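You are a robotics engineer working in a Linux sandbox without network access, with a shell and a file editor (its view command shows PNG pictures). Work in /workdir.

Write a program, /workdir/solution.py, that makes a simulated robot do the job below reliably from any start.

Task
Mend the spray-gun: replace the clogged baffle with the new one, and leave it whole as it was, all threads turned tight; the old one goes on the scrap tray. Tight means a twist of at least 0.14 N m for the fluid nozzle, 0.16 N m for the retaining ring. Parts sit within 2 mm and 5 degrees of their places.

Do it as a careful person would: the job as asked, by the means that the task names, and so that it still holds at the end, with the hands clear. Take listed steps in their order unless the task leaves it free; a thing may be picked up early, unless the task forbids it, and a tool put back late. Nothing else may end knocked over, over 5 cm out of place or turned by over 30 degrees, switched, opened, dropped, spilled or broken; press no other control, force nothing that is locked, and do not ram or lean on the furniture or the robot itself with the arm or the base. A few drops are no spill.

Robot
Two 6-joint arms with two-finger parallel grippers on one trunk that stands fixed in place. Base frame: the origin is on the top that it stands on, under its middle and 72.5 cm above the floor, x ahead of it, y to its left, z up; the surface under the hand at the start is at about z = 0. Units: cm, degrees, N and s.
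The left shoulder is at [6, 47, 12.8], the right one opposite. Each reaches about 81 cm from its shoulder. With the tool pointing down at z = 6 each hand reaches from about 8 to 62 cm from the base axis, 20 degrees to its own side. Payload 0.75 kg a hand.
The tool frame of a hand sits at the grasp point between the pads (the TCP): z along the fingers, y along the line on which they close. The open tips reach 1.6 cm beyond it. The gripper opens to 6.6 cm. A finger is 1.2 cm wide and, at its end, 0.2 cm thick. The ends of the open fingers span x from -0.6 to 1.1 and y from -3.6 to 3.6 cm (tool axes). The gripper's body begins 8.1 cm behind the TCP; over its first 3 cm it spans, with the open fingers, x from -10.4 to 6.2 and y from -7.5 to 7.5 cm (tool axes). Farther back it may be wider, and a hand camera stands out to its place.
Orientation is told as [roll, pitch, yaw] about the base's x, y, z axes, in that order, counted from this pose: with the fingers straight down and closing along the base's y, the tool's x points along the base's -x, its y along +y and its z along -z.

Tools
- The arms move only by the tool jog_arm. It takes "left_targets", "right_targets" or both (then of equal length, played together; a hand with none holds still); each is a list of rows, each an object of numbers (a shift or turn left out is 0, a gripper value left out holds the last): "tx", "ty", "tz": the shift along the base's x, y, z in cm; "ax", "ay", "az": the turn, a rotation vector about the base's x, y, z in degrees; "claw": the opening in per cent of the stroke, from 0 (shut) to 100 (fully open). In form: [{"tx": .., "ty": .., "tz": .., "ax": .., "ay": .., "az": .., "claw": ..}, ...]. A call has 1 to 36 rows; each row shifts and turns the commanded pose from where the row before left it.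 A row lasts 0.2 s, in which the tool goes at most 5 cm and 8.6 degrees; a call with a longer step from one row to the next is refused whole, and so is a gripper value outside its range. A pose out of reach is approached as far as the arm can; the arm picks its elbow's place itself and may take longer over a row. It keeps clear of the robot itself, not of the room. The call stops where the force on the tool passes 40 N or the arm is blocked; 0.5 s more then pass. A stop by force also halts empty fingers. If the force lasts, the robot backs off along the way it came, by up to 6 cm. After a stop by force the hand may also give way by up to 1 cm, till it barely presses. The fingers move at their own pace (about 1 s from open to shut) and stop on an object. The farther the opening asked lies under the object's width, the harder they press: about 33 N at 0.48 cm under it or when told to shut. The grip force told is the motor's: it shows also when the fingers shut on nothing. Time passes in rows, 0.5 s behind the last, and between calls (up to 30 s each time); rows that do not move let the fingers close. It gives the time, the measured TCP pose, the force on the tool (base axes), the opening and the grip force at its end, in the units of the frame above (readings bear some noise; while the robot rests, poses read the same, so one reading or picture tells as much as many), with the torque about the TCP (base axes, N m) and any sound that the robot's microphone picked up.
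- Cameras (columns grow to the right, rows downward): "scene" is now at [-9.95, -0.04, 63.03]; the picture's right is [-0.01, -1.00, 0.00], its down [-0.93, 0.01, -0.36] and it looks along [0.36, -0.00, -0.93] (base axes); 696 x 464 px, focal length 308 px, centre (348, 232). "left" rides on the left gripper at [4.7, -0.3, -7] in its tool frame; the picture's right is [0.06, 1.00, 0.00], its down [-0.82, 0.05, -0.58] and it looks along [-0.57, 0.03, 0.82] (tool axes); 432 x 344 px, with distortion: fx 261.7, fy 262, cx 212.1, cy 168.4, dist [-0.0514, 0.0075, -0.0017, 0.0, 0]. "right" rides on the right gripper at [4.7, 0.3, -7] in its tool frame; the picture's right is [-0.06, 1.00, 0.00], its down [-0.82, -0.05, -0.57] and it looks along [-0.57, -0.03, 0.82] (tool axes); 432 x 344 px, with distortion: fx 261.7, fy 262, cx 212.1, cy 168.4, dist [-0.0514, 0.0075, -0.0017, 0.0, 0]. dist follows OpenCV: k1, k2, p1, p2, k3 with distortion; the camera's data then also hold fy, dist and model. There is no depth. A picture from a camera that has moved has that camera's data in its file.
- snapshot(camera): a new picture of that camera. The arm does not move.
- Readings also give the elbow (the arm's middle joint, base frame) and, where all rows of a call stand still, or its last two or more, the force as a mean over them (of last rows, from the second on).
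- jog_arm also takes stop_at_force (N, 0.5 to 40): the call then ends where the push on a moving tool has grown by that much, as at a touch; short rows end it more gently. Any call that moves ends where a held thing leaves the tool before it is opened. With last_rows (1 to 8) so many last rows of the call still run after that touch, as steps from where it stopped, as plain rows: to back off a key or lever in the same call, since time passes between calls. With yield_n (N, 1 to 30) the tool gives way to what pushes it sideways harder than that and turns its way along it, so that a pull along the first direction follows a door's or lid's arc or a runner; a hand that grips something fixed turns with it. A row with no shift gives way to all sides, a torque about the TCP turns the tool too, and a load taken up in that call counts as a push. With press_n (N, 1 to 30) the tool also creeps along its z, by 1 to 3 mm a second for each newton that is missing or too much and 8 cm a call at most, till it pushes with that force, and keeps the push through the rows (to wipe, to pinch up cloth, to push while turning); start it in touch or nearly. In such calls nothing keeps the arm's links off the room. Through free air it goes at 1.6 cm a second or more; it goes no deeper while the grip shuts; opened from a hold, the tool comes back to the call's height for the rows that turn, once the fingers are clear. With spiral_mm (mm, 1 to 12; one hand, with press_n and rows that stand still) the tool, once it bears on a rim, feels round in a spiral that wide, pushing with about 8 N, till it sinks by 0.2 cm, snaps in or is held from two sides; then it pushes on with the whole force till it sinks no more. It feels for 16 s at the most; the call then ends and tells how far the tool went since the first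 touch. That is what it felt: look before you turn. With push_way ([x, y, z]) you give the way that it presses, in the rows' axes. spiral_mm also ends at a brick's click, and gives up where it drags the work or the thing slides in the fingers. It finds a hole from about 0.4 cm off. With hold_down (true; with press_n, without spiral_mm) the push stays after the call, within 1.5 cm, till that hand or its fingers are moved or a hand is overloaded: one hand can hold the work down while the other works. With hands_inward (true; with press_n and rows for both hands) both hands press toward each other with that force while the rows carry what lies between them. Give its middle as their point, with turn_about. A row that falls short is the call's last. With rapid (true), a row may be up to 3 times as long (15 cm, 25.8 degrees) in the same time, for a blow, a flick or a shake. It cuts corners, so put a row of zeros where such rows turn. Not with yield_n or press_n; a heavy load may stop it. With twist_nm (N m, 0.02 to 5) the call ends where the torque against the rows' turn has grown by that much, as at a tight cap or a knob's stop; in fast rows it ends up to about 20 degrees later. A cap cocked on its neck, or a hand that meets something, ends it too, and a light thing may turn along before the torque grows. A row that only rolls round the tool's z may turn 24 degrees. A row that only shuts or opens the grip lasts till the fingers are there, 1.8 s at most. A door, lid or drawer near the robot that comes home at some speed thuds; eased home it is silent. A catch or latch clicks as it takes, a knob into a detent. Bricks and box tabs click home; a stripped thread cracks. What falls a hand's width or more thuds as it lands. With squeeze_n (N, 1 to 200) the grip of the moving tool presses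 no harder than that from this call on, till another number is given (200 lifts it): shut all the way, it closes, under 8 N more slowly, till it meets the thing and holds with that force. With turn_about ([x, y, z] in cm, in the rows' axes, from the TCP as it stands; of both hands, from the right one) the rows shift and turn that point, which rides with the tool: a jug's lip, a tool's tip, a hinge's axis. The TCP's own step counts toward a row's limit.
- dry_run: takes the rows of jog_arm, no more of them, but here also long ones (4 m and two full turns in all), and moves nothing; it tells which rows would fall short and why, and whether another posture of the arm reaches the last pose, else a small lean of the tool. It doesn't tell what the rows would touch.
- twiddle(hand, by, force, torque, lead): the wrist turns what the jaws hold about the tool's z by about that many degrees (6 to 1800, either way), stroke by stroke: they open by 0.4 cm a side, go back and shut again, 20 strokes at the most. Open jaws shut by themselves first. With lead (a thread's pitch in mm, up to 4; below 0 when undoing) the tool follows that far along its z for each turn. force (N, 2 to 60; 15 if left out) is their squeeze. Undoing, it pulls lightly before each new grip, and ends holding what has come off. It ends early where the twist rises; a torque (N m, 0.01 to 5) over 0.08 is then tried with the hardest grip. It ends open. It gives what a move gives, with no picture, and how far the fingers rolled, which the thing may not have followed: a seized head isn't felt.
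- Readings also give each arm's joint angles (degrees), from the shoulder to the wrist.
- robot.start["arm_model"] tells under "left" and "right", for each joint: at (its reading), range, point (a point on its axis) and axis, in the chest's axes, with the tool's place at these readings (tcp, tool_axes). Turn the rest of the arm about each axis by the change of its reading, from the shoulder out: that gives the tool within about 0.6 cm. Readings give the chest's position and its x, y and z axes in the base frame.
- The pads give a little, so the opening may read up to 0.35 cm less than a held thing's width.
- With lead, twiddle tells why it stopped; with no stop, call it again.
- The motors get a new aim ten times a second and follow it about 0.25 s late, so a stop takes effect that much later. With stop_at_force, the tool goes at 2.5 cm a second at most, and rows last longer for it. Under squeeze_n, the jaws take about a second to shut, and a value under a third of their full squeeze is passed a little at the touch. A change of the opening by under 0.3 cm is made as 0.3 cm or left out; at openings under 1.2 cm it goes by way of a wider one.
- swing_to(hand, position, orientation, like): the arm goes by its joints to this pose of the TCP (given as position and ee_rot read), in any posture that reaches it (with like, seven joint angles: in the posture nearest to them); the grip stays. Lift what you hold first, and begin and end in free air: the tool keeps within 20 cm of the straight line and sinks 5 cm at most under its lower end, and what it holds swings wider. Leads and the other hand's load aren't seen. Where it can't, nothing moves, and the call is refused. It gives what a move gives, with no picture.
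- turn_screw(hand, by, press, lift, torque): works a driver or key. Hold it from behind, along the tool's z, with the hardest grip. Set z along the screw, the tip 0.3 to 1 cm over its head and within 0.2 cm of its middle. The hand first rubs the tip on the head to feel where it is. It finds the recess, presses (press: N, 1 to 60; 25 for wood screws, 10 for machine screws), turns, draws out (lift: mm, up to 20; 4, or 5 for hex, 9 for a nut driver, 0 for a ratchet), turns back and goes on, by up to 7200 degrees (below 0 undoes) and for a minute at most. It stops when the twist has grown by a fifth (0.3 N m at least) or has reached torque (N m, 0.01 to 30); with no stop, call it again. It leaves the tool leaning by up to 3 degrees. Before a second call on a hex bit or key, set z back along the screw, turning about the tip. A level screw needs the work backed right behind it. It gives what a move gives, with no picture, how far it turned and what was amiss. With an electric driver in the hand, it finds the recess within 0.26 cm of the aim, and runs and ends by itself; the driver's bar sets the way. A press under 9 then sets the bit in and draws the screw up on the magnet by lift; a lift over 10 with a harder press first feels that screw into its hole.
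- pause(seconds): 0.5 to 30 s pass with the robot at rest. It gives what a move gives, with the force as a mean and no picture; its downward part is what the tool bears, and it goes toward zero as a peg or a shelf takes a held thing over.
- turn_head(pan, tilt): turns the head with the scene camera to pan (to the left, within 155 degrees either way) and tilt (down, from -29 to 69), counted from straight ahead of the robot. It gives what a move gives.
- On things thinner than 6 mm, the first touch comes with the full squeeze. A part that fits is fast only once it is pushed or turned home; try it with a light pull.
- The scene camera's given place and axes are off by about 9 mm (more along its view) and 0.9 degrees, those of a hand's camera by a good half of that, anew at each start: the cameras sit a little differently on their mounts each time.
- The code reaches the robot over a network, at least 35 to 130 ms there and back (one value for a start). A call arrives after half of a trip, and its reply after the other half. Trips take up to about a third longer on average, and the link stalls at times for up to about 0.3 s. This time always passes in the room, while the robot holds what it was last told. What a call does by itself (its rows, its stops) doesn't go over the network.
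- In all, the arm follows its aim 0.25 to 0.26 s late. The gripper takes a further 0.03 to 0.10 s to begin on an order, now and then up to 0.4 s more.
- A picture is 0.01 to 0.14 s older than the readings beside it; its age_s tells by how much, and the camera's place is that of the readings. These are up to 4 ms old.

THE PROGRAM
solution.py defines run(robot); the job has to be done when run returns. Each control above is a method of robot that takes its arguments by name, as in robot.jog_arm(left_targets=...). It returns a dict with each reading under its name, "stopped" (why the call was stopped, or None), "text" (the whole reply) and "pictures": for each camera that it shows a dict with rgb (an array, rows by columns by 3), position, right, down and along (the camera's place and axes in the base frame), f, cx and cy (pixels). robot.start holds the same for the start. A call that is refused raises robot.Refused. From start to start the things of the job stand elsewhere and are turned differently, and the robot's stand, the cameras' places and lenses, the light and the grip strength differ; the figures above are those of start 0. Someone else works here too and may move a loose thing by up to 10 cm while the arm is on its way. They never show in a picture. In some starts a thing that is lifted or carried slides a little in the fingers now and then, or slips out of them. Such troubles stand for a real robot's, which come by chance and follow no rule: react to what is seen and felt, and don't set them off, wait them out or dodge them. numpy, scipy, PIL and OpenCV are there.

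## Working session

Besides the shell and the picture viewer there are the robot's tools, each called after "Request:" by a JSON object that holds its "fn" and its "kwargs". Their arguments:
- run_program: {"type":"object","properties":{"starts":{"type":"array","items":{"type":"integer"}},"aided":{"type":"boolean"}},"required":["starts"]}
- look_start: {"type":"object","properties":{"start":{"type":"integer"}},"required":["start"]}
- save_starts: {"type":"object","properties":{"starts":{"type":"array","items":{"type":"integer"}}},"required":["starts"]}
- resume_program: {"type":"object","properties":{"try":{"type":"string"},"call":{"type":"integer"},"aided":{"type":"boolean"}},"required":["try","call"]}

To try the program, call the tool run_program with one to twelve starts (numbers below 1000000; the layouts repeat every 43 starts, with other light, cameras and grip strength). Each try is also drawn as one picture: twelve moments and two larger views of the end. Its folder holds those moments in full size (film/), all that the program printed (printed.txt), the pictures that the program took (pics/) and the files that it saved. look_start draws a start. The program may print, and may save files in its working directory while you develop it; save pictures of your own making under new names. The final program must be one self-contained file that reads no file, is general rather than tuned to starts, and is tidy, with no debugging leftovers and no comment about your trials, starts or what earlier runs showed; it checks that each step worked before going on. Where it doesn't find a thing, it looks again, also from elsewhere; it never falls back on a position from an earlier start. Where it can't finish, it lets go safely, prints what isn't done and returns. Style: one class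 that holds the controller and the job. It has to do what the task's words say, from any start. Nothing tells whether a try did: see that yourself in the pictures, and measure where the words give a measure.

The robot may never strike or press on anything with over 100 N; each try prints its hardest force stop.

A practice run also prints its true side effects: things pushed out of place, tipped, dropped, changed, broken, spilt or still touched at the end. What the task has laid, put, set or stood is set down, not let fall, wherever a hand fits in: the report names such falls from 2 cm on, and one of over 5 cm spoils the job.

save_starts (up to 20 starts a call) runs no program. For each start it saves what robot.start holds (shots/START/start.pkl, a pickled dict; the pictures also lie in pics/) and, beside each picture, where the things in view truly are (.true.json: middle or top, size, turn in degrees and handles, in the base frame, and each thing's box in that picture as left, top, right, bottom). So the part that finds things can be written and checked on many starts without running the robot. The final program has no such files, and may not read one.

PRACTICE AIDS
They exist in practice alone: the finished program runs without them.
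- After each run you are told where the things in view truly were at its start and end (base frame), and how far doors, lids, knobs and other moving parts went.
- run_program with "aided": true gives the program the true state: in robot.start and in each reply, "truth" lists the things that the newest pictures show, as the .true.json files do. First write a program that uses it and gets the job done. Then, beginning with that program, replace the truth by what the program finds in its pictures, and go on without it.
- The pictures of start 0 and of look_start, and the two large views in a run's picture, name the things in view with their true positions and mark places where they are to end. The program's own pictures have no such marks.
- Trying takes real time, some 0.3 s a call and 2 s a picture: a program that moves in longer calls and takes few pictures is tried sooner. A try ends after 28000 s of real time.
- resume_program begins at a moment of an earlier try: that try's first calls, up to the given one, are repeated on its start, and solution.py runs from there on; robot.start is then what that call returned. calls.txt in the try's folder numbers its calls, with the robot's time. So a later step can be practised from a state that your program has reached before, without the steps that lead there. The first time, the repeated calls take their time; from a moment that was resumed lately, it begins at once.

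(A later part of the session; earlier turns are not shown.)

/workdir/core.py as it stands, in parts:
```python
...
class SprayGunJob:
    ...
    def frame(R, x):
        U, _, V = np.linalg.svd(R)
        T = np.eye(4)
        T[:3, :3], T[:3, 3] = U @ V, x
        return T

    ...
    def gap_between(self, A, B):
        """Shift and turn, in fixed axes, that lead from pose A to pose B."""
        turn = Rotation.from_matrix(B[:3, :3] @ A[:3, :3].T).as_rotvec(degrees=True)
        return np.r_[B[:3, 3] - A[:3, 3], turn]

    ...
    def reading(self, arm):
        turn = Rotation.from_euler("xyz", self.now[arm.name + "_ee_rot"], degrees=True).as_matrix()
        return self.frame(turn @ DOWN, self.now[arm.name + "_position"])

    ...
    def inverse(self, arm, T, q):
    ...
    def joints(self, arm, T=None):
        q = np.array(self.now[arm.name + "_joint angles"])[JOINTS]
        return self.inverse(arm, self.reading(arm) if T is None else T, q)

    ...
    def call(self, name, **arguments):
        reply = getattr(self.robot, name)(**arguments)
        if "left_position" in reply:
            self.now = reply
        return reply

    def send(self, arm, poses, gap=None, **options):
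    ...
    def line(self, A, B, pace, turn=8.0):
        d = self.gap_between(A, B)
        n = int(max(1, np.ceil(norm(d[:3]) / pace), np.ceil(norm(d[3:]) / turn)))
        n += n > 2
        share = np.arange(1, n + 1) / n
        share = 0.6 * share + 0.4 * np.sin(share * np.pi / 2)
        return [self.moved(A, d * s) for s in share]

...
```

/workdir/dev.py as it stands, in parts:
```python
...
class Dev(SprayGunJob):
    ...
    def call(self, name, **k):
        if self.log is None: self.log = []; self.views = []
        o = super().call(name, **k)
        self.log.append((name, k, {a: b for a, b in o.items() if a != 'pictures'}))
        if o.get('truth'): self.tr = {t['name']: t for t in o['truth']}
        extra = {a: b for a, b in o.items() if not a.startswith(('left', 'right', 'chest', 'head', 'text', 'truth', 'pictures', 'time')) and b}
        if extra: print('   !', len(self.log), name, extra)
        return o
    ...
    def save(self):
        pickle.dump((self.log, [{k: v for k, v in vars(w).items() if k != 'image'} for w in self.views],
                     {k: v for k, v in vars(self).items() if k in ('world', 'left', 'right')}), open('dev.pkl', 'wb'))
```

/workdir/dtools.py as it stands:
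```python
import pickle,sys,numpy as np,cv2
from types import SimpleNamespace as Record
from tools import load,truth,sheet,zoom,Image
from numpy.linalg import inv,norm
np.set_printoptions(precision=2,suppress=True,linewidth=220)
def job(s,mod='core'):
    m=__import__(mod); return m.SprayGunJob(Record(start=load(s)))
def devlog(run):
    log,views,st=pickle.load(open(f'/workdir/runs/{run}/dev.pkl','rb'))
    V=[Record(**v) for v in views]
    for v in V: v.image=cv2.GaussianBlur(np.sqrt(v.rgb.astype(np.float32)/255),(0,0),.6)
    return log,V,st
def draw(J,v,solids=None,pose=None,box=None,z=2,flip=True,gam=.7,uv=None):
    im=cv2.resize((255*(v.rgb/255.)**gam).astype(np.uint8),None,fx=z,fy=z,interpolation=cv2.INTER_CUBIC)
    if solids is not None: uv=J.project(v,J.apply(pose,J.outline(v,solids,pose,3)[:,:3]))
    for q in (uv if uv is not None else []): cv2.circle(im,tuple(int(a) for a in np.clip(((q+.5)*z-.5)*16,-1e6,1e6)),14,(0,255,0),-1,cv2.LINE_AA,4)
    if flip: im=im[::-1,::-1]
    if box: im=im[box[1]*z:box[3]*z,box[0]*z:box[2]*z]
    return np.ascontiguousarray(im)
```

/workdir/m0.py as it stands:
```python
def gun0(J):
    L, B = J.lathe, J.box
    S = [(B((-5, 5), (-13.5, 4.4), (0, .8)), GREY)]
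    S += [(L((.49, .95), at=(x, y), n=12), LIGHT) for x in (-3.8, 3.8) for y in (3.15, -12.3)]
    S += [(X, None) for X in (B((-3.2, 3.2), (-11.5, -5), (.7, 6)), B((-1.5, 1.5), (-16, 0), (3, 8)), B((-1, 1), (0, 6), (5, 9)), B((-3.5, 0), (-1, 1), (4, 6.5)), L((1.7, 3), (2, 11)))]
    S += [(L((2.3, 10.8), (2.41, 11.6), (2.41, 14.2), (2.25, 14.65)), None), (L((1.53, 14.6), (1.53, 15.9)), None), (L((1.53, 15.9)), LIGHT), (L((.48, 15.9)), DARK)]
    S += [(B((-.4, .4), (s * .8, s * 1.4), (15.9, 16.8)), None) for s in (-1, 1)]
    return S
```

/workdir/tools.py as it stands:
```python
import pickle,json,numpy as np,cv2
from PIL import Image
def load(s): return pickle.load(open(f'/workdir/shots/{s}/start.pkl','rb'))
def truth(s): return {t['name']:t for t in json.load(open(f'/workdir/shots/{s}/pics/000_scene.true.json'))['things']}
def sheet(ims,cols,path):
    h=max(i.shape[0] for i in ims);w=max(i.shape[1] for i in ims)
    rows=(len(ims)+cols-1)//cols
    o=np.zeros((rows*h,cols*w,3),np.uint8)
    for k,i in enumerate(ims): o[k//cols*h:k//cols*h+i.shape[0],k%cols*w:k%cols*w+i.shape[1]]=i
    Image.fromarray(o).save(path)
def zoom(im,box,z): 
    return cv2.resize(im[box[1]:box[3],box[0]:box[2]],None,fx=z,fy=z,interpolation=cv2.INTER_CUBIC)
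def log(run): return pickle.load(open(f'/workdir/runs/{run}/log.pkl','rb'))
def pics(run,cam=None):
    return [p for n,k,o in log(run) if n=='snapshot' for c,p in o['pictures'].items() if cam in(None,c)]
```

```bash
cd /workdir && cat > an6.py <<'E'
from dtools import *
import sys
for s in (0,12):
    start,rec,fing=pickle.load(open(f'runs/008_start{s}/rec.pkl','rb'))
    J=job(s); A=J.left
    q0=None
    print('start',s)
    for (p,R),o,_ in rec:
        J.now=dict(J.now,**o); q=J.joints(A); qc=J.inverse(A,J.frame(R,p),q)
        if q0 is None: q0=q; c0=qc
        print('%.1f'%o['time_s'],'cmd',qc-c0,'q',q-q0,'lag',qc-q, o['left_ft_force'])
E
python an6.py
```

```text
start 0
31.3 cmd [0. 0. 0. 0. 0. 0.] q [0. 0. 0. 0. 0. 0.] lag [ 0.25  0.55 -0.59 -0.54 -0.35  0.35] [-1.0, 5.7, -2.8]
32.1 cmd [0.07 0.2  0.12 0.12 0.12 0.12] q [ 0.29  0.2  -0.17 -0.1  -0.04  0.29] lag [ 0.03  0.55 -0.3  -0.33 -0.19  0.18] [-0.2, 4.3, -2.2]
32.9 cmd [0.14 0.4  0.24 0.24 0.24 0.24] q [ 0.26  0.29 -0.07 -0.08 -0.34  0.25] lag [ 0.13  0.66 -0.28 -0.22  0.23  0.34] [0.6, -1.7, 2.0]
33.6 cmd [0.21 0.6  0.36 0.36 0.36 0.36] q [ 0.18  0.41 -0.02  0.28 -0.24  0.18] lag [ 0.28  0.74 -0.21 -0.47  0.25  0.53] [0.1, -0.7, 2.0]
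34.4 cmd [0.28 0.8  0.48 0.48 0.48 0.48] q [ 0.24  0.7   0.01  0.41 -0.05  0.64] lag [ 0.29  0.65 -0.12 -0.47  0.18  0.19] [0.3, 0.0, 1.3]
35.2 cmd [0.35 1.   0.6  0.6  0.6  0.6 ] q [0.34 0.97 0.08 0.42 0.22 0.65] lag [ 0.26  0.58 -0.07 -0.36  0.02  0.3 ] [-0.1, 1.6, -0.5]
36.0 cmd [0.42 1.2  0.72 0.72 0.72 0.72] q [0.45 1.03 0.22 0.79 0.28 0.76] lag [ 0.22  0.72 -0.09 -0.61  0.09  0.31] [0.3, -0.9, 2.5]
36.9 cmd [0.49 1.4  0.84 0.84 0.84 0.84] q [0.53 1.23 0.5  0.72 0.28 0.84] lag [ 0.2   0.72 -0.25 -0.42  0.2   0.35] [0.7, -1.5, 2.8]
37.7 cmd [0.56 1.6  0.96 0.96 0.96 0.96] q [0.62 1.39 0.73 0.76 0.3  0.93] lag [ 0.19  0.76 -0.36 -0.34  0.3   0.38] [-0.3, -2.2, 2.2]
38.7 cmd [0.63 1.8  1.08 1.08 1.08 1.08] q [0.68 1.84 0.84 1.05 0.69 1.31] lag [ 0.2   0.51 -0.35 -0.51  0.04  0.12] [0.7, 0.0, 2.1]
39.4 cmd [0.7 2.  1.2 1.2 1.2 1.2] q [0.8  1.84 1.11 1.04 0.51 1.42] lag [ 0.15  0.71 -0.5  -0.39  0.34  0.12] [0.5, 1.7, 0.5]
40.2 cmd [0.77 2.2  1.32 1.32 1.32 1.32] q [0.84 1.88 1.24 1.31 0.57 1.47] lag [ 0.18  0.87 -0.51 -0.54  0.39  0.2 ] [1.2, -1.0, 1.9]
41.0 cmd [0.84 2.4  1.44 1.44 1.44 1.44] q [1.   1.99 1.34 1.29 0.66 1.63] lag [ 0.09  0.96 -0.49 -0.39  0.43  0.16] [1.0, -1.1, 2.1]
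41.7 cmd [0.77 2.2  1.32 1.32 1.32 1.32] q [0.99 1.96 1.43 1.29 0.61 1.63] lag [ 0.03  0.79 -0.7  -0.51  0.36  0.04] [-0.7, 1.7, 0.3]
42.5 cmd [0.7 2.  1.2 1.2 1.2 1.2] q [0.96 2.01 1.37 1.37 0.73 1.6 ] lag [-0.01  0.54 -0.76 -0.71  0.12 -0.05] [-0.4, 4.8, -1.6]
43.3 cmd [0.63 1.8  1.08 1.08 1.08 1.08] q [0.97 2.03 1.33 1.07 0.7  1.61] lag [-0.09  0.32 -0.84 -0.54  0.03 -0.18] [-1.4, 4.2, -1.6]
44.2 cmd [0.56 1.6  0.96 0.96 0.96 0.96] q [0.89 2.08 1.24 0.97 0.73 1.53] lag [-0.09  0.07 -0.87 -0.55 -0.12 -0.22] [-1.0, 2.4, -2.5]
45.0 cmd [0.49 1.4  0.84 0.84 0.84 0.84] q [0.81 2.04 1.11 0.81 0.58 1.54] lag [-0.08 -0.09 -0.86 -0.51 -0.09 -0.35] [-0.8, 1.6, -1.0]
45.7 cmd [0.42 1.2  0.72 0.72 0.72 0.72] q [0.76 2.07 0.81 0.7  0.65 0.98] lag [-0.09 -0.32 -0.68 -0.52 -0.28  0.09] [-1.0, 3.6, -2.6]
46.5 cmd [0.35 1.   0.6  0.6  0.6  0.6 ] q [ 0.58  2.03  0.81  0.69 -0.01  0.69] lag [ 0.01 -0.48 -0.8  -0.63  0.26  0.26] [0.6, -2.0, 0.7]
47.3 cmd [0.28 0.8  0.48 0.48 0.48 0.48] q [0.52 1.96 0.68 0.61 0.07 0.73] lag [ 0.   -0.61 -0.79 -0.67  0.06  0.1 ] [-1.3, 2.7, -2.9]
48.0 cmd [0.21 0.6  0.36 0.36 0.36 0.36] q [ 0.44  2.01  0.51  0.63 -0.01  0.65] lag [ 0.02 -0.86 -0.74 -0.81  0.02  0.06] [0.5, -1.4, -1.6]
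48.8 cmd [0.14 0.4  0.24 0.24 0.24 0.24] q [ 0.23  2.04  0.21  0.57 -0.03  0.44] lag [ 0.16 -1.09 -0.56 -0.87 -0.08  0.15] [0.1, 2.3, -3.6]
49.6 cmd [0.07 0.2  0.12 0.12 0.12 0.12] q [ 0.17  1.97  0.2   0.07 -0.03  0.38] lag [ 0.15 -1.22 -0.67 -0.49 -0.2   0.09] [0.7, 0.0, -2.8]
50.4 cmd [-0. -0.  0.  0. -0. -0.] q [ 0.26  1.89  0.17  0.02 -0.24  0.46] lag [-0.01 -1.34 -0.76 -0.57 -0.11 -0.11] [-0.3, -0.9, -3.6]
51.1 cmd [-0.07 -0.2  -0.12 -0.12 -0.12 -0.12] q [ 0.03  1.54 -0.01  0.04 -0.52  0.23] lag [ 0.14 -1.2  -0.7  -0.7   0.05 -0.  ] [0.3, -3.3, -0.2]
51.9 cmd [-0.14 -0.4  -0.24 -0.24 -0.24 -0.24] q [-0.16  1.31 -0.08  0.02 -0.73  0.03] lag [ 0.27 -1.16 -0.75 -0.8   0.13  0.08] [0.2, -4.0, 0.6]
52.9 cmd [-0.21 -0.6  -0.36 -0.36 -0.36 -0.36] q [-0.21  1.14 -0.11 -0.35 -0.79 -0.22] lag [ 0.25 -1.19 -0.84 -0.56  0.07  0.2 ] [0.0, -4.2, -0.7]
53.6 cmd [-0.28 -0.8  -0.48 -0.48 -0.48 -0.48] q [-0.18  0.99 -0.24 -0.38 -0.91 -0.18] lag [ 0.15 -1.24 -0.83 -0.64  0.08  0.05] [-0.4, -1.1, -3.7]
54.4 cmd [-0.35 -1.   -0.6  -0.6  -0.6  -0.6 ] q [-0.37  0.79 -0.34 -0.31 -1.   -0.37] lag [ 0.27 -1.24 -0.85 -0.83  0.05  0.12] [-0.1, 0.1, -4.1]
55.2 cmd [-0.42 -1.2  -0.72 -0.72 -0.72 -0.72] q [-0.37  0.55 -0.36 -0.67 -1.01 -0.37] lag [ 0.2  -1.2  -0.95 -0.59 -0.06 -0.  ] [0.5, -1.3, -3.5]
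55.9 cmd [-0.35 -1.   -0.6  -0.6  -0.6  -0.6 ] q [-0.39  0.52 -0.4  -0.66 -1.04 -0.39] lag [ 0.29 -0.97 -0.79 -0.49  0.09  0.14] [-0.2, -2.3, -1.4]
56.7 cmd [-0.28 -0.8  -0.48 -0.48 -0.48 -0.48] q [-0.31  0.49 -0.4  -0.54 -1.09 -0.31] lag [ 0.28 -0.74 -0.67 -0.48  0.26  0.18] [-0.4, 0.2, -1.4]
57.5 cmd [-0.21 -0.6  -0.36 -0.36 -0.36 -0.36] q [-0.36  0.48 -0.43 -0.34 -1.02 -0.36] lag [ 0.39 -0.53 -0.52 -0.56  0.31  0.35] [0.4, -1.6, -1.9]
58.2 cmd [-0.14 -0.4  -0.24 -0.24 -0.24 -0.24] q [-0.33  0.55 -0.53 -0.4  -0.69 -0.33] lag [ 0.44 -0.4  -0.3  -0.39  0.1   0.44] [-1.0, -0.1, -1.7]
59.0 cmd [-0.07 -0.2  -0.12 -0.12 -0.12 -0.12] q [-0.12  0.53 -0.43 -0.41 -0.67 -0.12] lag [ 0.3  -0.18 -0.28 -0.25  0.2   0.35] [1.9, -5.0, 1.6]
59.8 cmd [-0.  0. -0.  0.  0. -0.] q [ 0.03  0.45 -0.21 -0.03 -0.65  0.13] lag [ 0.22  0.1  -0.38 -0.51  0.3   0.22] [0.4, -0.3, 0.1]
60.5 cmd [0.07 0.2  0.12 0.12 0.12 0.12] q [ 0.05  0.52 -0.11  0.02 -0.51  0.14] lag [ 0.27  0.23 -0.36 -0.44  0.28  0.33] [1.3, -2.1, 1.7]
61.3 cmd [0.14 0.4  0.24 0.24 0.24 0.24] q [ 0.15  0.48 -0.03 -0.01 -0.35  0.25] lag [ 0.24  0.47 -0.32 -0.29  0.23  0.34] [0.5, 0.8, -0.3]
62.1 cmd [0.21 0.6  0.36 0.36 0.36 0.36] q [ 0.16  0.58  0.01  0.33 -0.13  0.26] lag [ 0.3   0.57 -0.24 -0.52  0.14  0.45] [-1.5, 2.3, -0.9]
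62.9 cmd [0.28 0.8  0.48 0.48 0.48 0.48] q [ 0.27  0.61  0.07  0.32 -0.13  0.47] lag [ 0.26  0.74 -0.18 -0.39  0.25  0.36] [0.9, -1.5, 2.1]
63.6 cmd [0.35 1.   0.6  0.6  0.6  0.6 ] q [0.27 0.96 0.05 0.54 0.08 0.48] lag [ 0.32  0.59 -0.04 -0.48  0.16  0.47] [0.6, -0.1, 2.5]
64.4 cmd [0.42 1.2  0.72 0.72 0.72 0.72] q [0.4  0.97 0.49 0.58 0.05 0.6 ] lag [ 0.27  0.78 -0.36 -0.41  0.32  0.47] [0.8, -2.0, 2.9]
67.2 cmd [0.42 1.2  0.72 0.72 0.72 0.72] q [0.47 1.08 0.47 0.55 0.16 0.58] lag [ 0.19  0.67 -0.34 -0.38  0.21  0.49] [-0.1, 1.5, 1.1]
69.9 cmd [0.42 1.2  0.72 0.72 0.72 0.72] q [0.51 1.12 0.49 0.54 0.19 0.62] lag [ 0.16  0.63 -0.36 -0.36  0.18  0.45] [-0.4, 1.4, 0.2]
72.7 cmd [0.42 1.2  0.72 0.72 0.72 0.72] q [0.54 1.14 0.58 0.54 0.08 0.64] lag [ 0.13  0.61 -0.45 -0.36  0.29  0.42] [0.4, 1.7, 0.1]
75.5 cmd [0.42 1.2  0.72 0.72 0.72 0.72] q [0.58 1.18 0.58 0.53 0.13 0.68] lag [ 0.09  0.57 -0.45 -0.35  0.24  0.39] [0.5, 1.6, -1.1]
start 12
31.5 cmd [0. 0. 0. 0. 0. 0.] q [0. 0. 0. 0. 0. 0.] lag [ 1.09  1.38 -2.11 -1.16 -0.06  1.03] [-3.9, 7.4, -4.4]
32.3 cmd [0.07 0.2  0.12 0.12 0.12 0.12] q [ 0.36  0.58 -0.61  0.04  0.17  0.36] lag [ 0.8   1.   -1.37 -1.09 -0.1   0.79] [-3.9, 8.0, -4.1]
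33.1 cmd [0.14 0.4  0.24 0.24 0.24 0.24] q [ 0.39  1.04 -0.96  0.2   0.6   0.52] lag [ 0.84  0.74 -0.9  -1.12 -0.41  0.75] [-4.1, 7.3, -3.7]
33.8 cmd [0.21 0.6  0.36 0.36 0.36 0.36] q [ 0.58  1.57 -1.17  0.17  0.93  0.72] lag [ 0.72  0.41 -0.58 -0.97 -0.63  0.67] [-3.7, 7.7, -3.7]
34.6 cmd [0.28 0.8  0.48 0.48 0.48 0.48] q [ 0.72  1.68 -1.27  0.17  1.14  0.96] lag [ 0.65  0.49 -0.36 -0.85 -0.71  0.55] [-1.2, 2.0, 0.7]
35.4 cmd [0.35 1.   0.6  0.6  0.6  0.6 ] q [ 0.74  1.83 -1.28  0.35  1.1   0.99] lag [ 0.7   0.55 -0.23 -0.91 -0.56  0.64] [-0.7, 1.5, 1.7]
36.2 cmd [0.42 1.2  0.72 0.72 0.72 0.72] q [ 0.88  2.1  -1.17  0.39  1.07  1.24] lag [ 0.63  0.48 -0.22 -0.83 -0.41  0.51] [0.3, 2.9, -1.0]
37.1 cmd [0.49 1.4  0.84 0.84 0.84 0.84] q [ 1.04  2.31 -1.18  0.39  1.09  1.4 ] lag [ 0.54  0.47 -0.08 -0.71 -0.31  0.47] [0.0, 1.5, 1.1]
37.9 cmd [0.56 1.6  0.96 0.96 0.96 0.96] q [ 1.    2.55 -1.22  0.68  1.4   1.39] lag [ 0.65  0.43  0.07 -0.89 -0.49  0.6 ] [-0.6, 0.8, 0.5]
38.7 cmd [0.63 1.8  1.08 1.08 1.08 1.08] q [ 1.03  2.8  -1.14  0.94  1.44  1.45] lag [ 0.7   0.38  0.12 -1.02 -0.41  0.67] [-0.3, 0.3, 0.8]
39.5 cmd [0.7 2.  1.2 1.2 1.2 1.2] q [ 1.04  2.83 -1.04  0.93  1.53  1.47] lag [ 0.75  0.55  0.14 -0.9  -0.39  0.76] [0.9, -0.3, 2.4]
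40.3 cmd [0.77 2.2  1.32 1.32 1.32 1.32] q [ 1.16  3.09 -0.9   1.15  1.58  1.61] lag [ 0.7   0.49  0.11 -0.99 -0.31  0.74] [0.2, -1.1, 1.9]
41.1 cmd [0.84 2.4  1.44 1.44 1.44 1.44] q [ 1.34  3.39 -0.9   1.02  1.76  1.81] lag [ 0.59  0.39  0.24 -0.74 -0.37  0.66] [1.6, -1.3, 1.5]
41.9 cmd [0.77 2.2  1.32 1.32 1.32 1.32] q [ 1.31  3.43 -0.86  1.05  2.04  1.8 ] lag [ 0.55  0.15  0.07 -0.89 -0.77  0.55] [-2.3, 4.3, -2.0]
42.6 cmd [0.7 2.  1.2 1.2 1.2 1.2] q [ 1.33  3.51 -0.95  1.05  2.04  1.81] lag [ 0.47 -0.13  0.04 -1.01 -0.89  0.42] [-3.5, 6.8, -4.5]
43.4 cmd [0.63 1.8  1.08 1.08 1.08 1.08] q [ 1.33  3.54 -1.07  0.83  2.13  1.81] lag [ 0.39 -0.36  0.04 -0.91 -1.1   0.3 ] [-1.4, 3.3, -1.9]
44.2 cmd [0.56 1.6  0.96 0.96 0.96 0.96] q [ 1.35  3.55 -1.13  0.83  1.94  1.81] lag [ 0.3  -0.58 -0.02 -1.04 -1.04  0.18] [-1.8, 0.8, -1.0]
45.0 cmd [0.49 1.4  0.84 0.84 0.84 0.84] q [ 1.3   3.56 -1.18  0.56  1.86  1.74] lag [ 0.29 -0.78 -0.09 -0.89 -1.07  0.13] [-2.4, 3.4, -2.5]
45.8 cmd [0.42 1.2  0.72 0.72 0.72 0.72] q [ 1.32  3.49 -1.15  0.57  1.45  1.64] lag [ 0.19 -0.92 -0.24 -1.02 -0.78  0.11] [1.1, -3.3, 1.3]
46.5 cmd [0.35 1.   0.6  0.6  0.6  0.6 ] q [ 1.2   3.49 -1.11  0.61  1.33  1.52] lag [ 0.24 -1.11 -0.39 -1.17 -0.78  0.11] [-1.5, 0.2, -2.6]
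47.3 cmd [0.28 0.8  0.48 0.48 0.48 0.48] q [ 1.17  3.47 -1.42  0.21  1.34  1.46] lag [ 0.2  -1.29 -0.2  -0.9  -0.91  0.06] [-2.4, 3.7, -3.3]
48.1 cmd [0.21 0.6  0.36 0.36 0.36 0.36] q [ 0.91  3.5  -1.55  0.33  1.4   1.2 ] lag [ 0.39 -1.52 -0.2  -1.14 -1.09  0.19] [-1.1, 1.5, -3.4]
48.9 cmd [0.14 0.4  0.24 0.24 0.24 0.24] q [ 0.87  3.46 -1.56  0.34  1.22  1.16] lag [ 0.36 -1.68 -0.31 -1.26 -1.04  0.11] [-0.1, -0.8, -2.9]
49.7 cmd [0.07 0.2  0.12 0.12 0.12 0.12] q [ 0.79  3.28 -1.73 -0.09  1.12  1.14] lag [ 0.37 -1.7  -0.25 -0.95 -1.05  0.01] [0.6, -1.3, -1.6]
50.5 cmd [-0. -0.  0.  0. -0. -0.] q [ 0.67  3.11 -1.93 -0.14  0.91  0.5 ] lag [ 0.42 -1.73 -0.18 -1.02 -0.96  0.53] [-0.1, -1.2, -2.1]
51.2 cmd [-0.07 -0.2  -0.12 -0.12 -0.12 -0.12] q [ 0.63  3.08 -2.21 -0.17  0.87  0.45] lag [ 0.39 -1.9  -0.01 -1.11 -1.04  0.46] [-0.5, 0.5, -4.4]
52.0 cmd [-0.14 -0.4  -0.24 -0.24 -0.24 -0.24] q [ 0.5   3.03 -2.39 -0.17  0.86  0.22] lag [ 0.45 -2.06  0.04 -1.23 -1.16  0.57] [-0.3, 1.7, -4.5]
52.8 cmd [-0.21 -0.6  -0.36 -0.36 -0.36 -0.36] q [ 0.52  2.65 -2.49 -0.67  0.61  0.2 ] lag [ 0.36 -1.87  0.02 -0.86 -1.02  0.47] [1.3, -3.3, -1.0]
53.6 cmd [-0.28 -0.8  -0.48 -0.48 -0.48 -0.48] q [ 0.24  2.21 -2.5  -0.67  0.24 -0.09] lag [ 0.57 -1.64 -0.09 -0.97 -0.78  0.64] [3.1, -4.3, 1.5]
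54.4 cmd [-0.35 -1.   -0.6  -0.6  -0.6  -0.6 ] q [ 0.23  2.26 -2.67 -0.71  0.23 -0.1 ] lag [ 0.51 -1.89 -0.04 -1.06 -0.88  0.53] [0.6, -1.4, -1.2]
55.1 cmd [-0.42 -1.2  -0.72 -0.72 -0.72 -0.72] q [ 0.16  2.24 -3.02 -0.64  0.29 -0.17] lag [ 0.51 -2.06  0.19 -1.24 -1.07  0.48] [0.2, 0.8, -3.3]
55.9 cmd [-0.35 -1.   -0.6  -0.6  -0.6  -0.6 ] q [ 0.18  2.03 -3.   -0.75  0.07 -0.16] lag [ 0.56 -1.65  0.29 -1.01 -0.73  0.59] [2.0, -2.6, -0.5]
56.7 cmd [-0.28 -0.8  -0.48 -0.48 -0.48 -0.48] q [ 0.14  2.04 -3.03 -0.67  0.15 -0.19] lag [ 0.67 -1.46  0.45 -0.98 -0.68  0.74] [3.0, -6.3, 2.5]
57.5 cmd [-0.21 -0.6  -0.36 -0.36 -0.36 -0.36] q [ 0.17  2.03 -2.79 -0.58 -0.04 -0.16] lag [ 0.71 -1.25  0.32 -0.94 -0.38  0.83] [3.0, -5.5, 3.5]
58.3 cmd [-0.14 -0.4  -0.24 -0.24 -0.24 -0.24] q [ 0.18  1.94 -2.7  -0.23  0.16 -0.12] lag [ 0.77 -0.97  0.35 -1.17 -0.45  0.92] [1.3, -2.0, 0.9]
59.1 cmd [-0.07 -0.2  -0.12 -0.12 -0.12 -0.12] q [ 0.26  2.   -2.75 -0.2   0.51  0.46] lag [ 0.76 -0.82  0.52 -1.08 -0.69  0.45] [0.6, -0.7, -0.5]
59.9 cmd [-0. -0.  0.  0. -0. -0.] q [ 0.42  1.98 -2.69 -0.25  0.55  0.62] lag [ 0.67 -0.6   0.58 -0.91 -0.6   0.41] [2.9, -4.2, 3.8]
60.6 cmd [0.07 0.2  0.12 0.12 0.12 0.12] q [ 0.46  1.98 -2.59 -0.13  0.63  0.66] lag [ 0.7  -0.4   0.6  -0.92 -0.57  0.49] [1.7, -2.8, 2.7]
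61.4 cmd [0.14 0.4  0.24 0.24 0.24 0.24] q [ 0.43  1.96 -2.52  0.19  0.64  0.75] lag [ 0.8  -0.18  0.65 -1.11 -0.46  0.52] [1.3, -2.3, 2.6]
62.2 cmd [0.21 0.6  0.36 0.36 0.36 0.36] q [ 0.6   2.04 -2.03  0.16  0.74  0.92] lag [ 0.71 -0.06  0.29 -0.96 -0.44  0.47] [2.4, -2.2, 2.3]
63.0 cmd [0.28 0.8  0.48 0.48 0.48 0.48] q [ 0.74  2.02 -1.94  0.15  1.11  1.18] lag [ 0.63  0.15  0.32 -0.83 -0.69  0.33] [-0.8, 2.2, -0.3]
63.8 cmd [0.35 1.   0.6  0.6  0.6  0.6 ] q [ 0.92  2.02 -1.87  0.16  1.03  1.46] lag [ 0.52  0.35  0.36 -0.72 -0.48  0.17] [0.2, -0.9, 2.1]
64.6 cmd [0.42 1.2  0.72 0.72 0.72 0.72] q [ 0.94  2.31 -1.77  0.45  1.15  1.4 ] lag [ 0.57  0.27  0.38 -0.9  -0.48  0.35] [1.3, -1.8, 2.9]
67.4 cmd [0.42 1.2  0.72 0.72 0.72 0.72] q [ 0.95  2.39 -1.77  0.44  1.29  1.42] lag [ 0.56  0.18  0.39 -0.89 -0.63  0.33] [1.1, -1.2, 1.7]
70.2 cmd [0.42 1.2  0.72 0.72 0.72 0.72] q [ 0.91  2.39 -1.6   0.48  1.26  1.38] lag [ 0.6   0.19  0.21 -0.93 -0.6   0.37] [1.1, 0.4, 1.9]
73.0 cmd [0.42 1.2  0.72 0.72 0.72 0.72] q [ 0.96  2.45 -1.61  0.44  1.3   1.43] lag [ 0.55  0.13  0.22 -0.88 -0.64  0.32] [0.0, 0.6, 1.2]
75.8 cmd [0.42 1.2  0.72 0.72 0.72 0.72] q [ 0.93  2.45 -1.52  0.52  1.25  1.4 ] lag [ 0.58  0.13  0.13 -0.97 -0.59  0.35] [0.8, 0.9, 0.3]
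```

```bash
cd /workdir && cat > an6.py <<'E'
from dtools import *
import sys
for s in (1,4,12):
    start,rec,fing=pickle.load(open(f'runs/008_start{s}/rec.pkl','rb'))
    J=job(s); A=J.left
    q0=None
    print('start',s)
    for k,((p,R),o,_) in enumerate(rec):
        J.now=dict(J.now,**o); q=J.joints(A); qc=J.inverse(A,J.frame(R,p),q)
        if q0 is None: q0=q; c0=qc
        if k<7 or k%4==0: print('%.1f'%o['time_s'],'q',q-q0,'lag',qc-q, J.gap_between(J.reading(A),J.frame(R,p)))
E
python an6.py; sed -n 1,60p base.py
```

```text
start 1
33.9 q [0. 0. 0. 0. 0. 0.] lag [ 0.25  0.88 -2.23 -0.48  1.18  0.24] [ 0.04 -0.45  0.5  -0.1  -0.5  -0.  ]
34.7 q [ 0.24  0.32 -0.38 -0.11  0.15  0.13] lag [ 0.09  0.76 -1.73 -0.25  1.15  0.22] [ 0.06 -0.27  0.33  0.22 -0.22  0.14]
35.5 q [ 0.29  0.79 -0.51 -0.22  0.59  0.19] lag [ 0.1   0.49 -1.48 -0.02  0.83  0.29] [-0.03 -0.28  0.4  -0.16 -0.04  0.18]
36.4 q [ 0.34  0.97 -0.53 -0.15  0.65  0.14] lag [ 0.12  0.51 -1.34  0.03  0.89  0.45] [-0.07 -0.22  0.31  0.06  0.03  0.33]
37.2 q [ 0.34  1.21 -0.66 -0.03  1.06  0.15] lag [ 0.19  0.47 -1.09  0.02  0.6   0.57] [-0.12 -0.24  0.21 -0.02  0.    0.37]
38.0 q [ 0.45  1.63 -0.87  0.13  1.37  0.77] lag [ 0.16  0.25 -0.76 -0.01  0.4   0.06] [-0.09 -0.16  0.2  -0.09 -0.02 -0.1 ]
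38.9 q [ 0.46  1.84 -0.95  0.19  1.54  0.79] lag [ 0.21  0.24 -0.56  0.05  0.35  0.17] [-0.16 -0.12  0.11  0.03  0.05 -0.05]
40.5 q [ 0.52  2.66 -1.06  0.54  2.08  0.89] lag [ 0.29 -0.18 -0.21 -0.06  0.05  0.31] [-0.2  -0.05  0.24 -0.32 -0.12  0.01]
43.8 q [ 1.08  3.05 -0.67  0.88  2.14  1.48] lag [ 0.01  0.23 -0.12  0.08  0.48  0.19] [-0.05  0.09 -0.1   0.58  0.14  0.17]
47.1 q [ 0.83  3.08 -0.8   0.57  2.2   1.31] lag [-0.01 -0.6  -0.47 -0.09 -0.07 -0.11] [ 0.05 -0.1   0.68 -1.12 -0.22 -0.1 ]
50.5 q [ 0.71  3.11 -1.37  0.06  1.78  0.94] lag [-0.17 -1.43 -0.38 -0.06 -0.13 -0.22] [ 0.15  0.04  1.27 -1.92 -0.3  -0.05]
53.8 q [ 0.48  2.98 -1.92 -0.44  1.4   0.28] lag [-0.23 -2.1  -0.31 -0.04 -0.22 -0.04] [ 0.17  0.15  1.75 -2.6  -0.4   0.19]
57.1 q [ 0.24  2.27 -2.65 -0.59  1.    0.01] lag [-0.26 -2.19 -0.06 -0.37 -0.3  -0.26] [ 0.29  0.27  1.7  -2.47 -0.72  0.03]
60.4 q [-0.02  1.46 -2.44 -0.9   0.24 -0.25] lag [-0.01 -1.38 -0.27 -0.06  0.46  0.01] [-0.02  0.3   1.19 -1.17 -0.23  0.02]
63.7 q [ 0.06  1.5  -2.04 -0.33  0.7  -0.25] lag [ 0.19 -0.62 -0.19 -0.15  0.48  0.48] [-0.12  0.19  0.57 -0.3  -0.2   0.3 ]
67.0 q [ 0.42  1.7  -1.86  0.07  1.18  0.53] lag [ 0.12 -0.02  0.11 -0.07  0.48  0.19] [-0.09  0.2  -0.04  0.58  0.01  0.07]
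74.4 q [ 0.63  2.16 -1.39  0.33  1.38  0.76] lag [ 0.05 -0.08 -0.12 -0.09  0.52  0.19] [-0.02  0.15  0.13  0.33 -0.05  0.14]
start 4
30.0 q [0. 0. 0. 0. 0. 0.] lag [ 0.65  1.   -1.05 -1.   -0.16  0.52] [ 0.12 -0.57 -0.17  0.2  -1.   -0.1 ]
30.8 q [ 0.1   0.43 -0.49  0.06  0.41  0.01] lag [ 0.62  0.77 -0.44 -0.94 -0.46  0.63] [ 0.07 -0.44 -0.33  0.26 -0.92  0.04]
31.5 q [ 0.15  0.5  -0.47  0.17  0.58  0.07] lag [ 0.63  0.9  -0.34 -0.93 -0.51  0.69] [ 0.05 -0.45 -0.47  0.42 -0.84  0.08]
32.3 q [ 0.29  0.91 -0.51  0.46  0.55  0.22] lag [ 0.56  0.69 -0.19 -1.1  -0.35  0.67] [ 0.1  -0.27 -0.41  0.58 -0.96  0.12]
33.0 q [ 0.37  0.94 -0.21  0.44  0.54  0.29] lag [ 0.56  0.87 -0.36 -0.95 -0.23  0.71] [ 0.07 -0.33 -0.44  0.65 -0.79  0.16]
33.8 q [ 0.53  1.26 -0.18  0.73  0.53  0.36] lag [ 0.47  0.75 -0.27 -1.13 -0.09  0.76] [ 0.14 -0.19 -0.4   0.81 -0.91  0.3 ]
34.5 q [ 0.72  1.36 -0.17  0.6   0.76  1.06] lag [ 0.35  0.84 -0.16 -0.88 -0.21  0.19] [ 0.15 -0.21 -0.52  0.78 -0.63 -0.16]
36.0 q [ 0.82  1.86 -0.09  0.98  1.1   1.09] lag [ 0.38  0.75 -0.   -1.02 -0.31  0.39] [ 0.15 -0.16 -0.54  0.81 -0.79 -0.  ]
39.1 q [0.99 2.74 0.6  1.36 1.59 1.63] lag [ 0.49  0.66 -0.21 -0.92 -0.32  0.33] [ 0.07 -0.25 -0.38  0.5  -0.82 -0.19]
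42.1 q [0.87 2.79 0.29 1.08 1.43 1.38] lag [ 0.34 -0.19 -0.38 -1.12 -0.64  0.1 ] [ 0.26 -0.25  0.3  -0.68 -1.5  -0.25]
45.3 q [ 0.7   2.76 -0.29  0.71  1.04  0.97] lag [ 0.22 -0.96 -0.28 -1.22 -0.73  0.03] [ 0.33 -0.1   0.81 -1.35 -1.89 -0.19]
48.3 q [ 0.41  2.62 -0.53  0.18  0.58  0.55] lag [ 0.23 -1.62 -0.53 -1.17 -0.74 -0.02] [ 0.3  -0.09  1.42 -2.2  -2.2  -0.24]
51.3 q [ 0.09  2.01 -1.23 -0.17  0.35 -0.41] lag [ 0.28 -1.81 -0.3  -1.31 -1.    0.45] [ 0.29 -0.04  1.46 -2.34 -2.43  0.21]
54.3 q [ 0.02  1.25 -1.39 -0.38 -0.24 -0.39] lag [ 0.35 -1.04 -0.15 -1.1  -0.41  0.44] [ 0.12  0.04  0.83 -1.03 -1.63  0.13]
57.4 q [ 0.2   1.17 -1.28 -0.08  0.29  0.2 ] lag [ 0.45 -0.17  0.22 -0.92 -0.45  0.32] [ 0.02 -0.05  0.    0.   -1.   -0.1 ]
60.4 q [ 0.35  1.19 -0.58  0.44  0.66  0.28] lag [ 0.57  0.61  0.   -0.95 -0.34  0.72] [ 0.01 -0.22 -0.45  0.65 -0.79  0.16]
67.5 q [ 0.68  1.87 -0.38  0.73  1.19  0.85] lag [ 0.38  0.34  0.05 -1.01 -0.63  0.4 ] [ 0.17 -0.2  -0.28  0.18 -1.04  0.02]
start 12
31.5 q [0. 0. 0. 0. 0. 0.] lag [ 1.09  1.38 -2.11 -1.16 -0.06  1.03] [ 0.09 -1.    0.06 -0.1  -1.4  -0.  ]
32.3 q [ 0.36  0.58 -0.61  0.04  0.17  0.36] lag [ 0.8   1.   -1.37 -1.09 -0.1   0.79] [ 0.11 -0.66 -0.04  0.13 -1.18  0.04]
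33.1 q [ 0.39  1.04 -0.96  0.2   0.6   0.52] lag [ 0.84  0.74 -0.9  -1.12 -0.41  0.75] [ 0.06 -0.6  -0.1   0.06 -1.27 -0.03]
33.8 q [ 0.58  1.57 -1.17  0.17  0.93  0.72] lag [ 0.72  0.41 -0.58 -0.97 -0.63  0.67] [ 0.05 -0.51 -0.02 -0.21 -1.25 -0.  ]
34.6 q [ 0.72  1.68 -1.27  0.17  1.14  0.96] lag [ 0.65  0.49 -0.36 -0.85 -0.71  0.55] [ 0.04 -0.48 -0.2  -0.08 -1.04 -0.06]
35.4 q [ 0.74  1.83 -1.28  0.35  1.1   0.99] lag [ 0.7   0.55 -0.23 -0.91 -0.56  0.64] [-0.02 -0.4  -0.31  0.26 -0.93 -0.03]
36.2 q [ 0.88  2.1  -1.17  0.39  1.07  1.24] lag [ 0.63  0.48 -0.22 -0.83 -0.41  0.51] [-0.03 -0.33 -0.26  0.29 -0.82 -0.09]
37.9 q [ 1.    2.55 -1.22  0.68  1.4   1.39] lag [ 0.65  0.43  0.07 -0.89 -0.49  0.6 ] [-0.06 -0.26 -0.38  0.46 -0.8  -0.03]
41.1 q [ 1.34  3.39 -0.9   1.02  1.76  1.81] lag [ 0.59  0.39  0.24 -0.74 -0.37  0.66] [-0.12 -0.16 -0.43  0.62 -0.58  0.08]
44.2 q [ 1.35  3.55 -1.13  0.83  1.94  1.81] lag [ 0.3  -0.58 -0.02 -1.04 -1.04  0.18] [ 0.26 -0.19  0.4  -0.93 -1.7  -0.09]
47.3 q [ 1.17  3.47 -1.42  0.21  1.34  1.46] lag [ 0.2  -1.29 -0.2  -0.9  -0.91  0.06] [ 0.24 -0.11  1.05 -1.67 -1.94 -0.11]
50.5 q [ 0.67  3.11 -1.93 -0.14  0.91  0.5 ] lag [ 0.42 -1.73 -0.18 -1.02 -0.96  0.53] [ 0.1  -0.1   1.39 -2.   -2.3   0.16]
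53.6 q [ 0.24  2.21 -2.5  -0.67  0.24 -0.09] lag [ 0.57 -1.64 -0.09 -0.97 -0.78  0.64] [-0.07 -0.08  1.29 -1.71 -2.07  0.13]
56.7 q [ 0.14  2.04 -3.03 -0.67  0.15 -0.19] lag [ 0.67 -1.46  0.45 -0.98 -0.68  0.74] [-0.22  0.04  0.88 -1.01 -1.68  0.14]
59.9 q [ 0.42  1.98 -2.69 -0.25  0.55  0.62] lag [ 0.67 -0.6   0.58 -0.91 -0.6   0.41] [-0.2  -0.03  0.15 -0.1  -1.1  -0.2 ]
63.0 q [ 0.74  2.02 -1.94  0.15  1.11  1.18] lag [ 0.63  0.15  0.32 -0.83 -0.69  0.33] [-0.09 -0.23 -0.29  0.22 -0.84 -0.26]
70.2 q [ 0.91  2.39 -1.6   0.48  1.26  1.38] lag [ 0.6   0.19  0.21 -0.93 -0.6   0.37] [-0.04 -0.2  -0.27  0.29 -0.92 -0.2 ]
import numpy as np, cv2, pickle
from scipy.spatial.transform import Rotation as Rot
R0=np.diag([-1.,1,-1])
def rpy(r,p,y): return Rot.from_euler('xyz',[r,p,y],degrees=True).as_matrix()@R0
class Dev:
    def __init__(s,robot):
        s.r=robot; s.last=robot.start; s.n=0; s.log=[]
        s.cmd={h:s.pose(h) for h in('left','right')}
    def pose(s,h): return np.array(s.last[h+'_position']), rpy(*s.last[h+'_ee_rot'])
    def call(s,name,**k):
        o=getattr(s.r,name)(**k); s.n+=1
        if 'left_position' in o: s.last=o
        s.log.append((name,k,o))
        return o
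    def show(s,h,tag=''):
        o=s.last
        print(s.n,tag,'t',o['time_s'],'p',o[h+'_position'],'cmd',np.round(s.cmd[h][0],2),'r',o[h+'_ee_rot'],'F',o[h+'_ft_force'],'T',o[h+'_torque'],'gap',o[h+'_finger_gap'],o[h+'_grasp_force'],'q',o[h+'_joint angles'],o['stopped'])
    def go(s,h,p=None,R=None,claw=None,step=3.,rs=7.,tail=0,**k):
        p0,Rc=s.cmd[h]
        p=p0 if p is None else np.array(p,float); R=Rc if R is None else R
        d=p-p0; w=Rot.from_matrix(R@Rc.T).as_rotvec(degrees=True)
        n=int(max(1,np.ceil(np.linalg.norm(d)/step),np.ceil(np.linalg.norm(w)/rs)))
        row=dict(zip(('tx','ty','tz','ax','ay','az'),map(float,np.r_[d,w]/n)))
        if claw is not None: row['claw']=claw
        rows=[row]*n+[{'tx':0.}]*tail
        for i in range(0,len(rows),36): o=s.call('jog_arm',**{h+'_targets':rows[i:i+36]},**k)
        s.cmd[h]=(p,R)
        if o['stopped']: s.cmd[h]=s.pose(h)
        return o
    def snap(s,c):
        return s.call('snapshot',camera=c)['pictures'][c]
    def save(s):
        pickle.dump([(n,k,dict(o)) for n,k,o in s.log],open('log.pkl','wb'))
    def truth(s,names=None):
        for t in s.last.get('truth',[]):
            if t['name'] not in('leaflet','scrap tray') and (names is None or t['name'] in names): print('     ',t['name'],t['centre'],t['size'],t['yaw'],t['tilt'],t['foot_top_z'])
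    def exact(s,h,p,R,n=2,**k):
        p=np.array(p,float)
        s.go(h,p,R,**k)
        for i in range(n):
            pm,Rm=s.pose(h)
            s.go(h,s.cmd[h][0]+(p-pm),R@Rm.T@s.cmd[h][1])
    def tw(s,h,**k):
        o=s.call('twiddle',hand=h,**k); s.cmd[h]=s.pose(h); s.show(h,'tw')
        print('   ',{a:b for a,b in o.items() if not a.startswith(('left_','right_','chest','head','text','truth','pictures','time'))})
        return o
class Kin:
    def __init__(s,m,chest):
        k=[0,1,3,4,5,6]; s.k=k
        s.at=np.array(m['at'])[k]; s.pt=np.array(m['point'])[k]+chest; s.ax=np.array(m['axis'])[k]
        s.ax/=np.linalg.norm(s.ax,axis=1)[:,None]
        s.p0=np.array(m['tcp'])+chest; U,_,V=np.linalg.svd(np.array(m['tool_axes']).T); s.R0=U@V
    def fk(s,q):
        R=np.eye(3); t=np.zeros(3); A=[];P=[]
        for a,p,d in zip(s.ax,s.pt,np.radians(q-s.at)):
            A.append(R@a);P.append(R@p+t)
            M=cv2.Rodrigues(a*d)[0]; t=t+R@(p-M@p); R=R@M
        p=R@s.p0+t; A=np.array(A);P=np.array(P)
        J=np.r_[np.cross(A,p-P).T*np.pi/180,A.T]
        return p,R@s.R0,J
```

```bash
cd /workdir && sed -i "s/if not a.startswith(('left', 'right', 'chest', 'head', 'text', 'truth', 'pictures', 'time')) and b/if not a.startswith(('left', 'right', 'chest', 'head', 'text', 'truth', 'pictures', 'time', 'stops so')) and b/" dev.py && cat > e2.py <<'E'
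def run(robot):
    J = Dev(robot); A = J.left; U = J.upright
    def mv(T, pace=3, tag=''):
        J.send(A, J.line(A.command, T, pace)); rep(tag)
    def rep(tag=''):
        q = J.joints(A); qc = J.inverse(A, A.command, q)
        print('%5.1f %-6s' % (J.now['time_s'], tag), 'q', q, 'lag', qc - q, J.gap_between(J.reading(A), A.command)[:5], J.now['left_ft_force'])
    try:
        J.send(J.right, [U((25, -40, 32), 0)])
        mv(U((20, 30, 30), -90), tag='near')
        for i in range(4): J.call('pause', seconds=1); rep('pause')
        mv(U((22, 4, 24), -90), tag='far')
        for i in range(6): J.call('pause', seconds=1); rep('pause')
        for i in range(8): J.send(A, [A.command]); rep('zero')
        mv(U((20, 30, 30), -90), tag='near')
        for i in range(8): J.send(A, [A.command]); rep('zero')
        mv(U((22, 4, 24), -90), tag='far')
        for i in range(8): J.send(A, [A.command]); rep('zero')
        for i in range(3): J.send(A, [A.command] * 20); rep('zeros')
        mv(U((20, 30, 30), -90), 1, tag='near')
        mv(U((22, 4, 24), -90), 1, tag='farslow')
        for i in range(4): J.send(A, [A.command]); rep('zero')
        for k in range(4):
            mv(U((22, 4, 28), -90), 1, tag='up'); J.send(A, [A.command] * 5); rep('zeros')
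            mv(U((22, 4, 24), -90), 1, tag='down'); J.send(A, [A.command] * 5); rep('zeros')
        for k in range(2):
            mv(U((22, 4, 24), -5)); mv(U((22, 4, 24), 80), tag='80'); J.send(A, [A.command] * 5); rep('zeros')
            mv(U((22, 4, 24), -5)); mv(U((22, 4, 24), -90), tag='-90'); J.send(A, [A.command] * 5); rep('zeros')
    finally: J.save()
E
cat core.py dev.py m0.py e2.py > solution.py
```

```text
(no output)
```

Request:
{"fn": "run_program", "kwargs": {"starts": [1], "aided": true}}

```text
start 1: the program ran to its end; ended at 138 s after 76 calls; force stops 0; side effects: none; picture: runs/010_start1/film.png
truly, at the start (base frame, cm): new baffle middle [21.4, -4.4, 0.6], turned -42.0 degrees; air cap middle [12.0, 4.0, 15.3], turned -90.0 degrees; retaining ring middle [12.0, 4.0, 12.7], turned -90.0 degrees; scrap tray middle [4.2, -21.0, 1.4], turned -138.0 degrees; leaflet middle [40.6, -0.7, 13.3], turned -85.0 degrees
truly, at the end (base frame, cm): new baffle middle [21.4, -4.4, 0.6], turned -42.0 degrees; air cap middle [12.0, 4.0, 15.3], turned -90.0 degrees; retaining ring middle [12.0, 4.0, 12.7], turned -90.0 degrees; scrap tray middle [4.2, -21.0, 1.4], turned -138.0 degrees; leaflet middle [40.6, -0.7, 13.3], turned -85.0 degrees
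0.03 -2.01  0.13 -0.32 -0.15 -0.09] [ 0.    0.37  1.55 -1.8  -1.  ] [3.2, -10.1, 3.0]
 99.1 up     q [ 69.61  23.71  47.25   0.3  109.41 -20.33] lag [-0.02  0.38 -1.22 -0.32  0.52 -0.13] [ 0.16 -0.08  0.3  -0.2  -0.4 ] [-4.7, 9.3, -5.8]
100.8 zeros  q [ 69.6   23.92  46.85   0.3  109.6  -20.34] lag [-0.01  0.17 -0.83 -0.32  0.33 -0.11] [ 0.13 -0.03  0.27 -0.2  -0.4 ] [-3.5, 9.0, -5.3]
102.4 down   q [ 69.6   22.94  59.11   0.3  100.03 -20.38] lag [-0.01 -1.81 -0.46 -0.31  0.23 -0.08] [ 0.01  0.31  1.69 -1.8  -1.  ] [3.9, -10.2, 3.2]
104.0 zeros  q [ 69.62  22.88  59.18   0.3  100.01 -20.36] lag [-0.03 -1.75 -0.53 -0.32  0.25 -0.09] [ 0.03  0.29  1.68 -1.8  -1.  ] [3.2, -8.8, 2.3]
107.5        q [ 69.96  22.71  59.16  -0.73 100.22  64.69] lag [-0.37 -1.61 -0.47  0.77  0.   -0.14] [-0.03  0.17  1.53 -2.21 -0.01] [0.5, -1.0, -0.9]
110.9 80     q [ 69.95  22.74  57.29  -0.43 101.87 149.54] lag [-0.35 -1.65  1.41  0.45 -1.71  0.03] [ 0.09  0.12  0.59 -1.98 -0.26] [-2.8, 6.5, -4.1]
112.5 zeros  q [ 69.95  22.82  57.09  -0.43 101.99 149.63] lag [-0.34 -1.72  1.61  0.45 -1.83 -0.07] [ 0.08  0.14  0.55 -1.98 -0.26] [-2.9, 6.1, -3.5]
116.0        q [ 69.95  22.65  58.92  -0.68 100.21  64.89] lag [-0.36 -1.55 -0.23  0.72  0.01 -0.34] [-0.04  0.23  1.36 -1.9   0.06] [0.4, -3.5, -0.8]
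119.4 -90    q [ 69.79  22.58  59.47   0.03  99.61 -20.14] lag [-0.2  -1.46 -0.82 -0.05  0.66 -0.31] [ 0.07  0.32  1.59 -1.5  -0.6 ] [0.9, -3.4, -0.7]
121.0 zeros  q [ 69.78  22.59  59.37   0.03  99.7  -20.16] lag [-0.18 -1.46 -0.71 -0.05  0.56 -0.3 ] [ 0.06  0.31  1.54 -1.5  -0.6 ] [2.0, -2.8, -1.4]
124.5        q [ 69.84  22.5   58.78  -0.43 100.39  64.42] lag [-0.25 -1.4  -0.09  0.47 -0.17  0.13] [-0.02  0.18  1.17 -1.72 -0.15] [-0.7, 3.7, -4.0]
127.9 80     q [ 69.97  22.53  57.79  -0.6  101.49 149.62] lag [-0.37 -1.43  0.92  0.62 -1.33 -0.06] [ 0.06  0.07  0.67 -1.94 -0.06] [-1.4, 5.2, -3.0]
129.5 zeros  q [ 69.95  22.48  57.81  -0.55 101.42 149.71] lag [-0.35 -1.39  0.89  0.57 -1.26 -0.15] [ 0.06  0.08  0.65 -1.84 -0.08] [-0.7, 4.4, -2.7]
132.9        q [ 70.01  22.47  58.44  -0.78 100.38  65.24] lag [-0.42 -1.37  0.25  0.82 -0.16 -0.68] [-0.04  0.27  0.97 -1.48  0.32] [2.4, -7.1, 2.6]
136.4 -90    q [ 69.76  22.39  59.08   0.13 100.22 -19.95] lag [-0.17 -1.26 -0.43 -0.15  0.04 -0.5 ] [ 0.13  0.19  1.23 -1.5  -0.7 ] [-1.3, 3.0, -3.4]
138.0 zeros  q [ 69.76  22.44  58.9    0.13 100.35 -20.06] lag [-0.16 -1.31 -0.25 -0.15 -0.09 -0.4 ] [ 0.12  0.2   1.18 -1.5  -0.7 ] [-1.0, 1.0, -2.4]
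```

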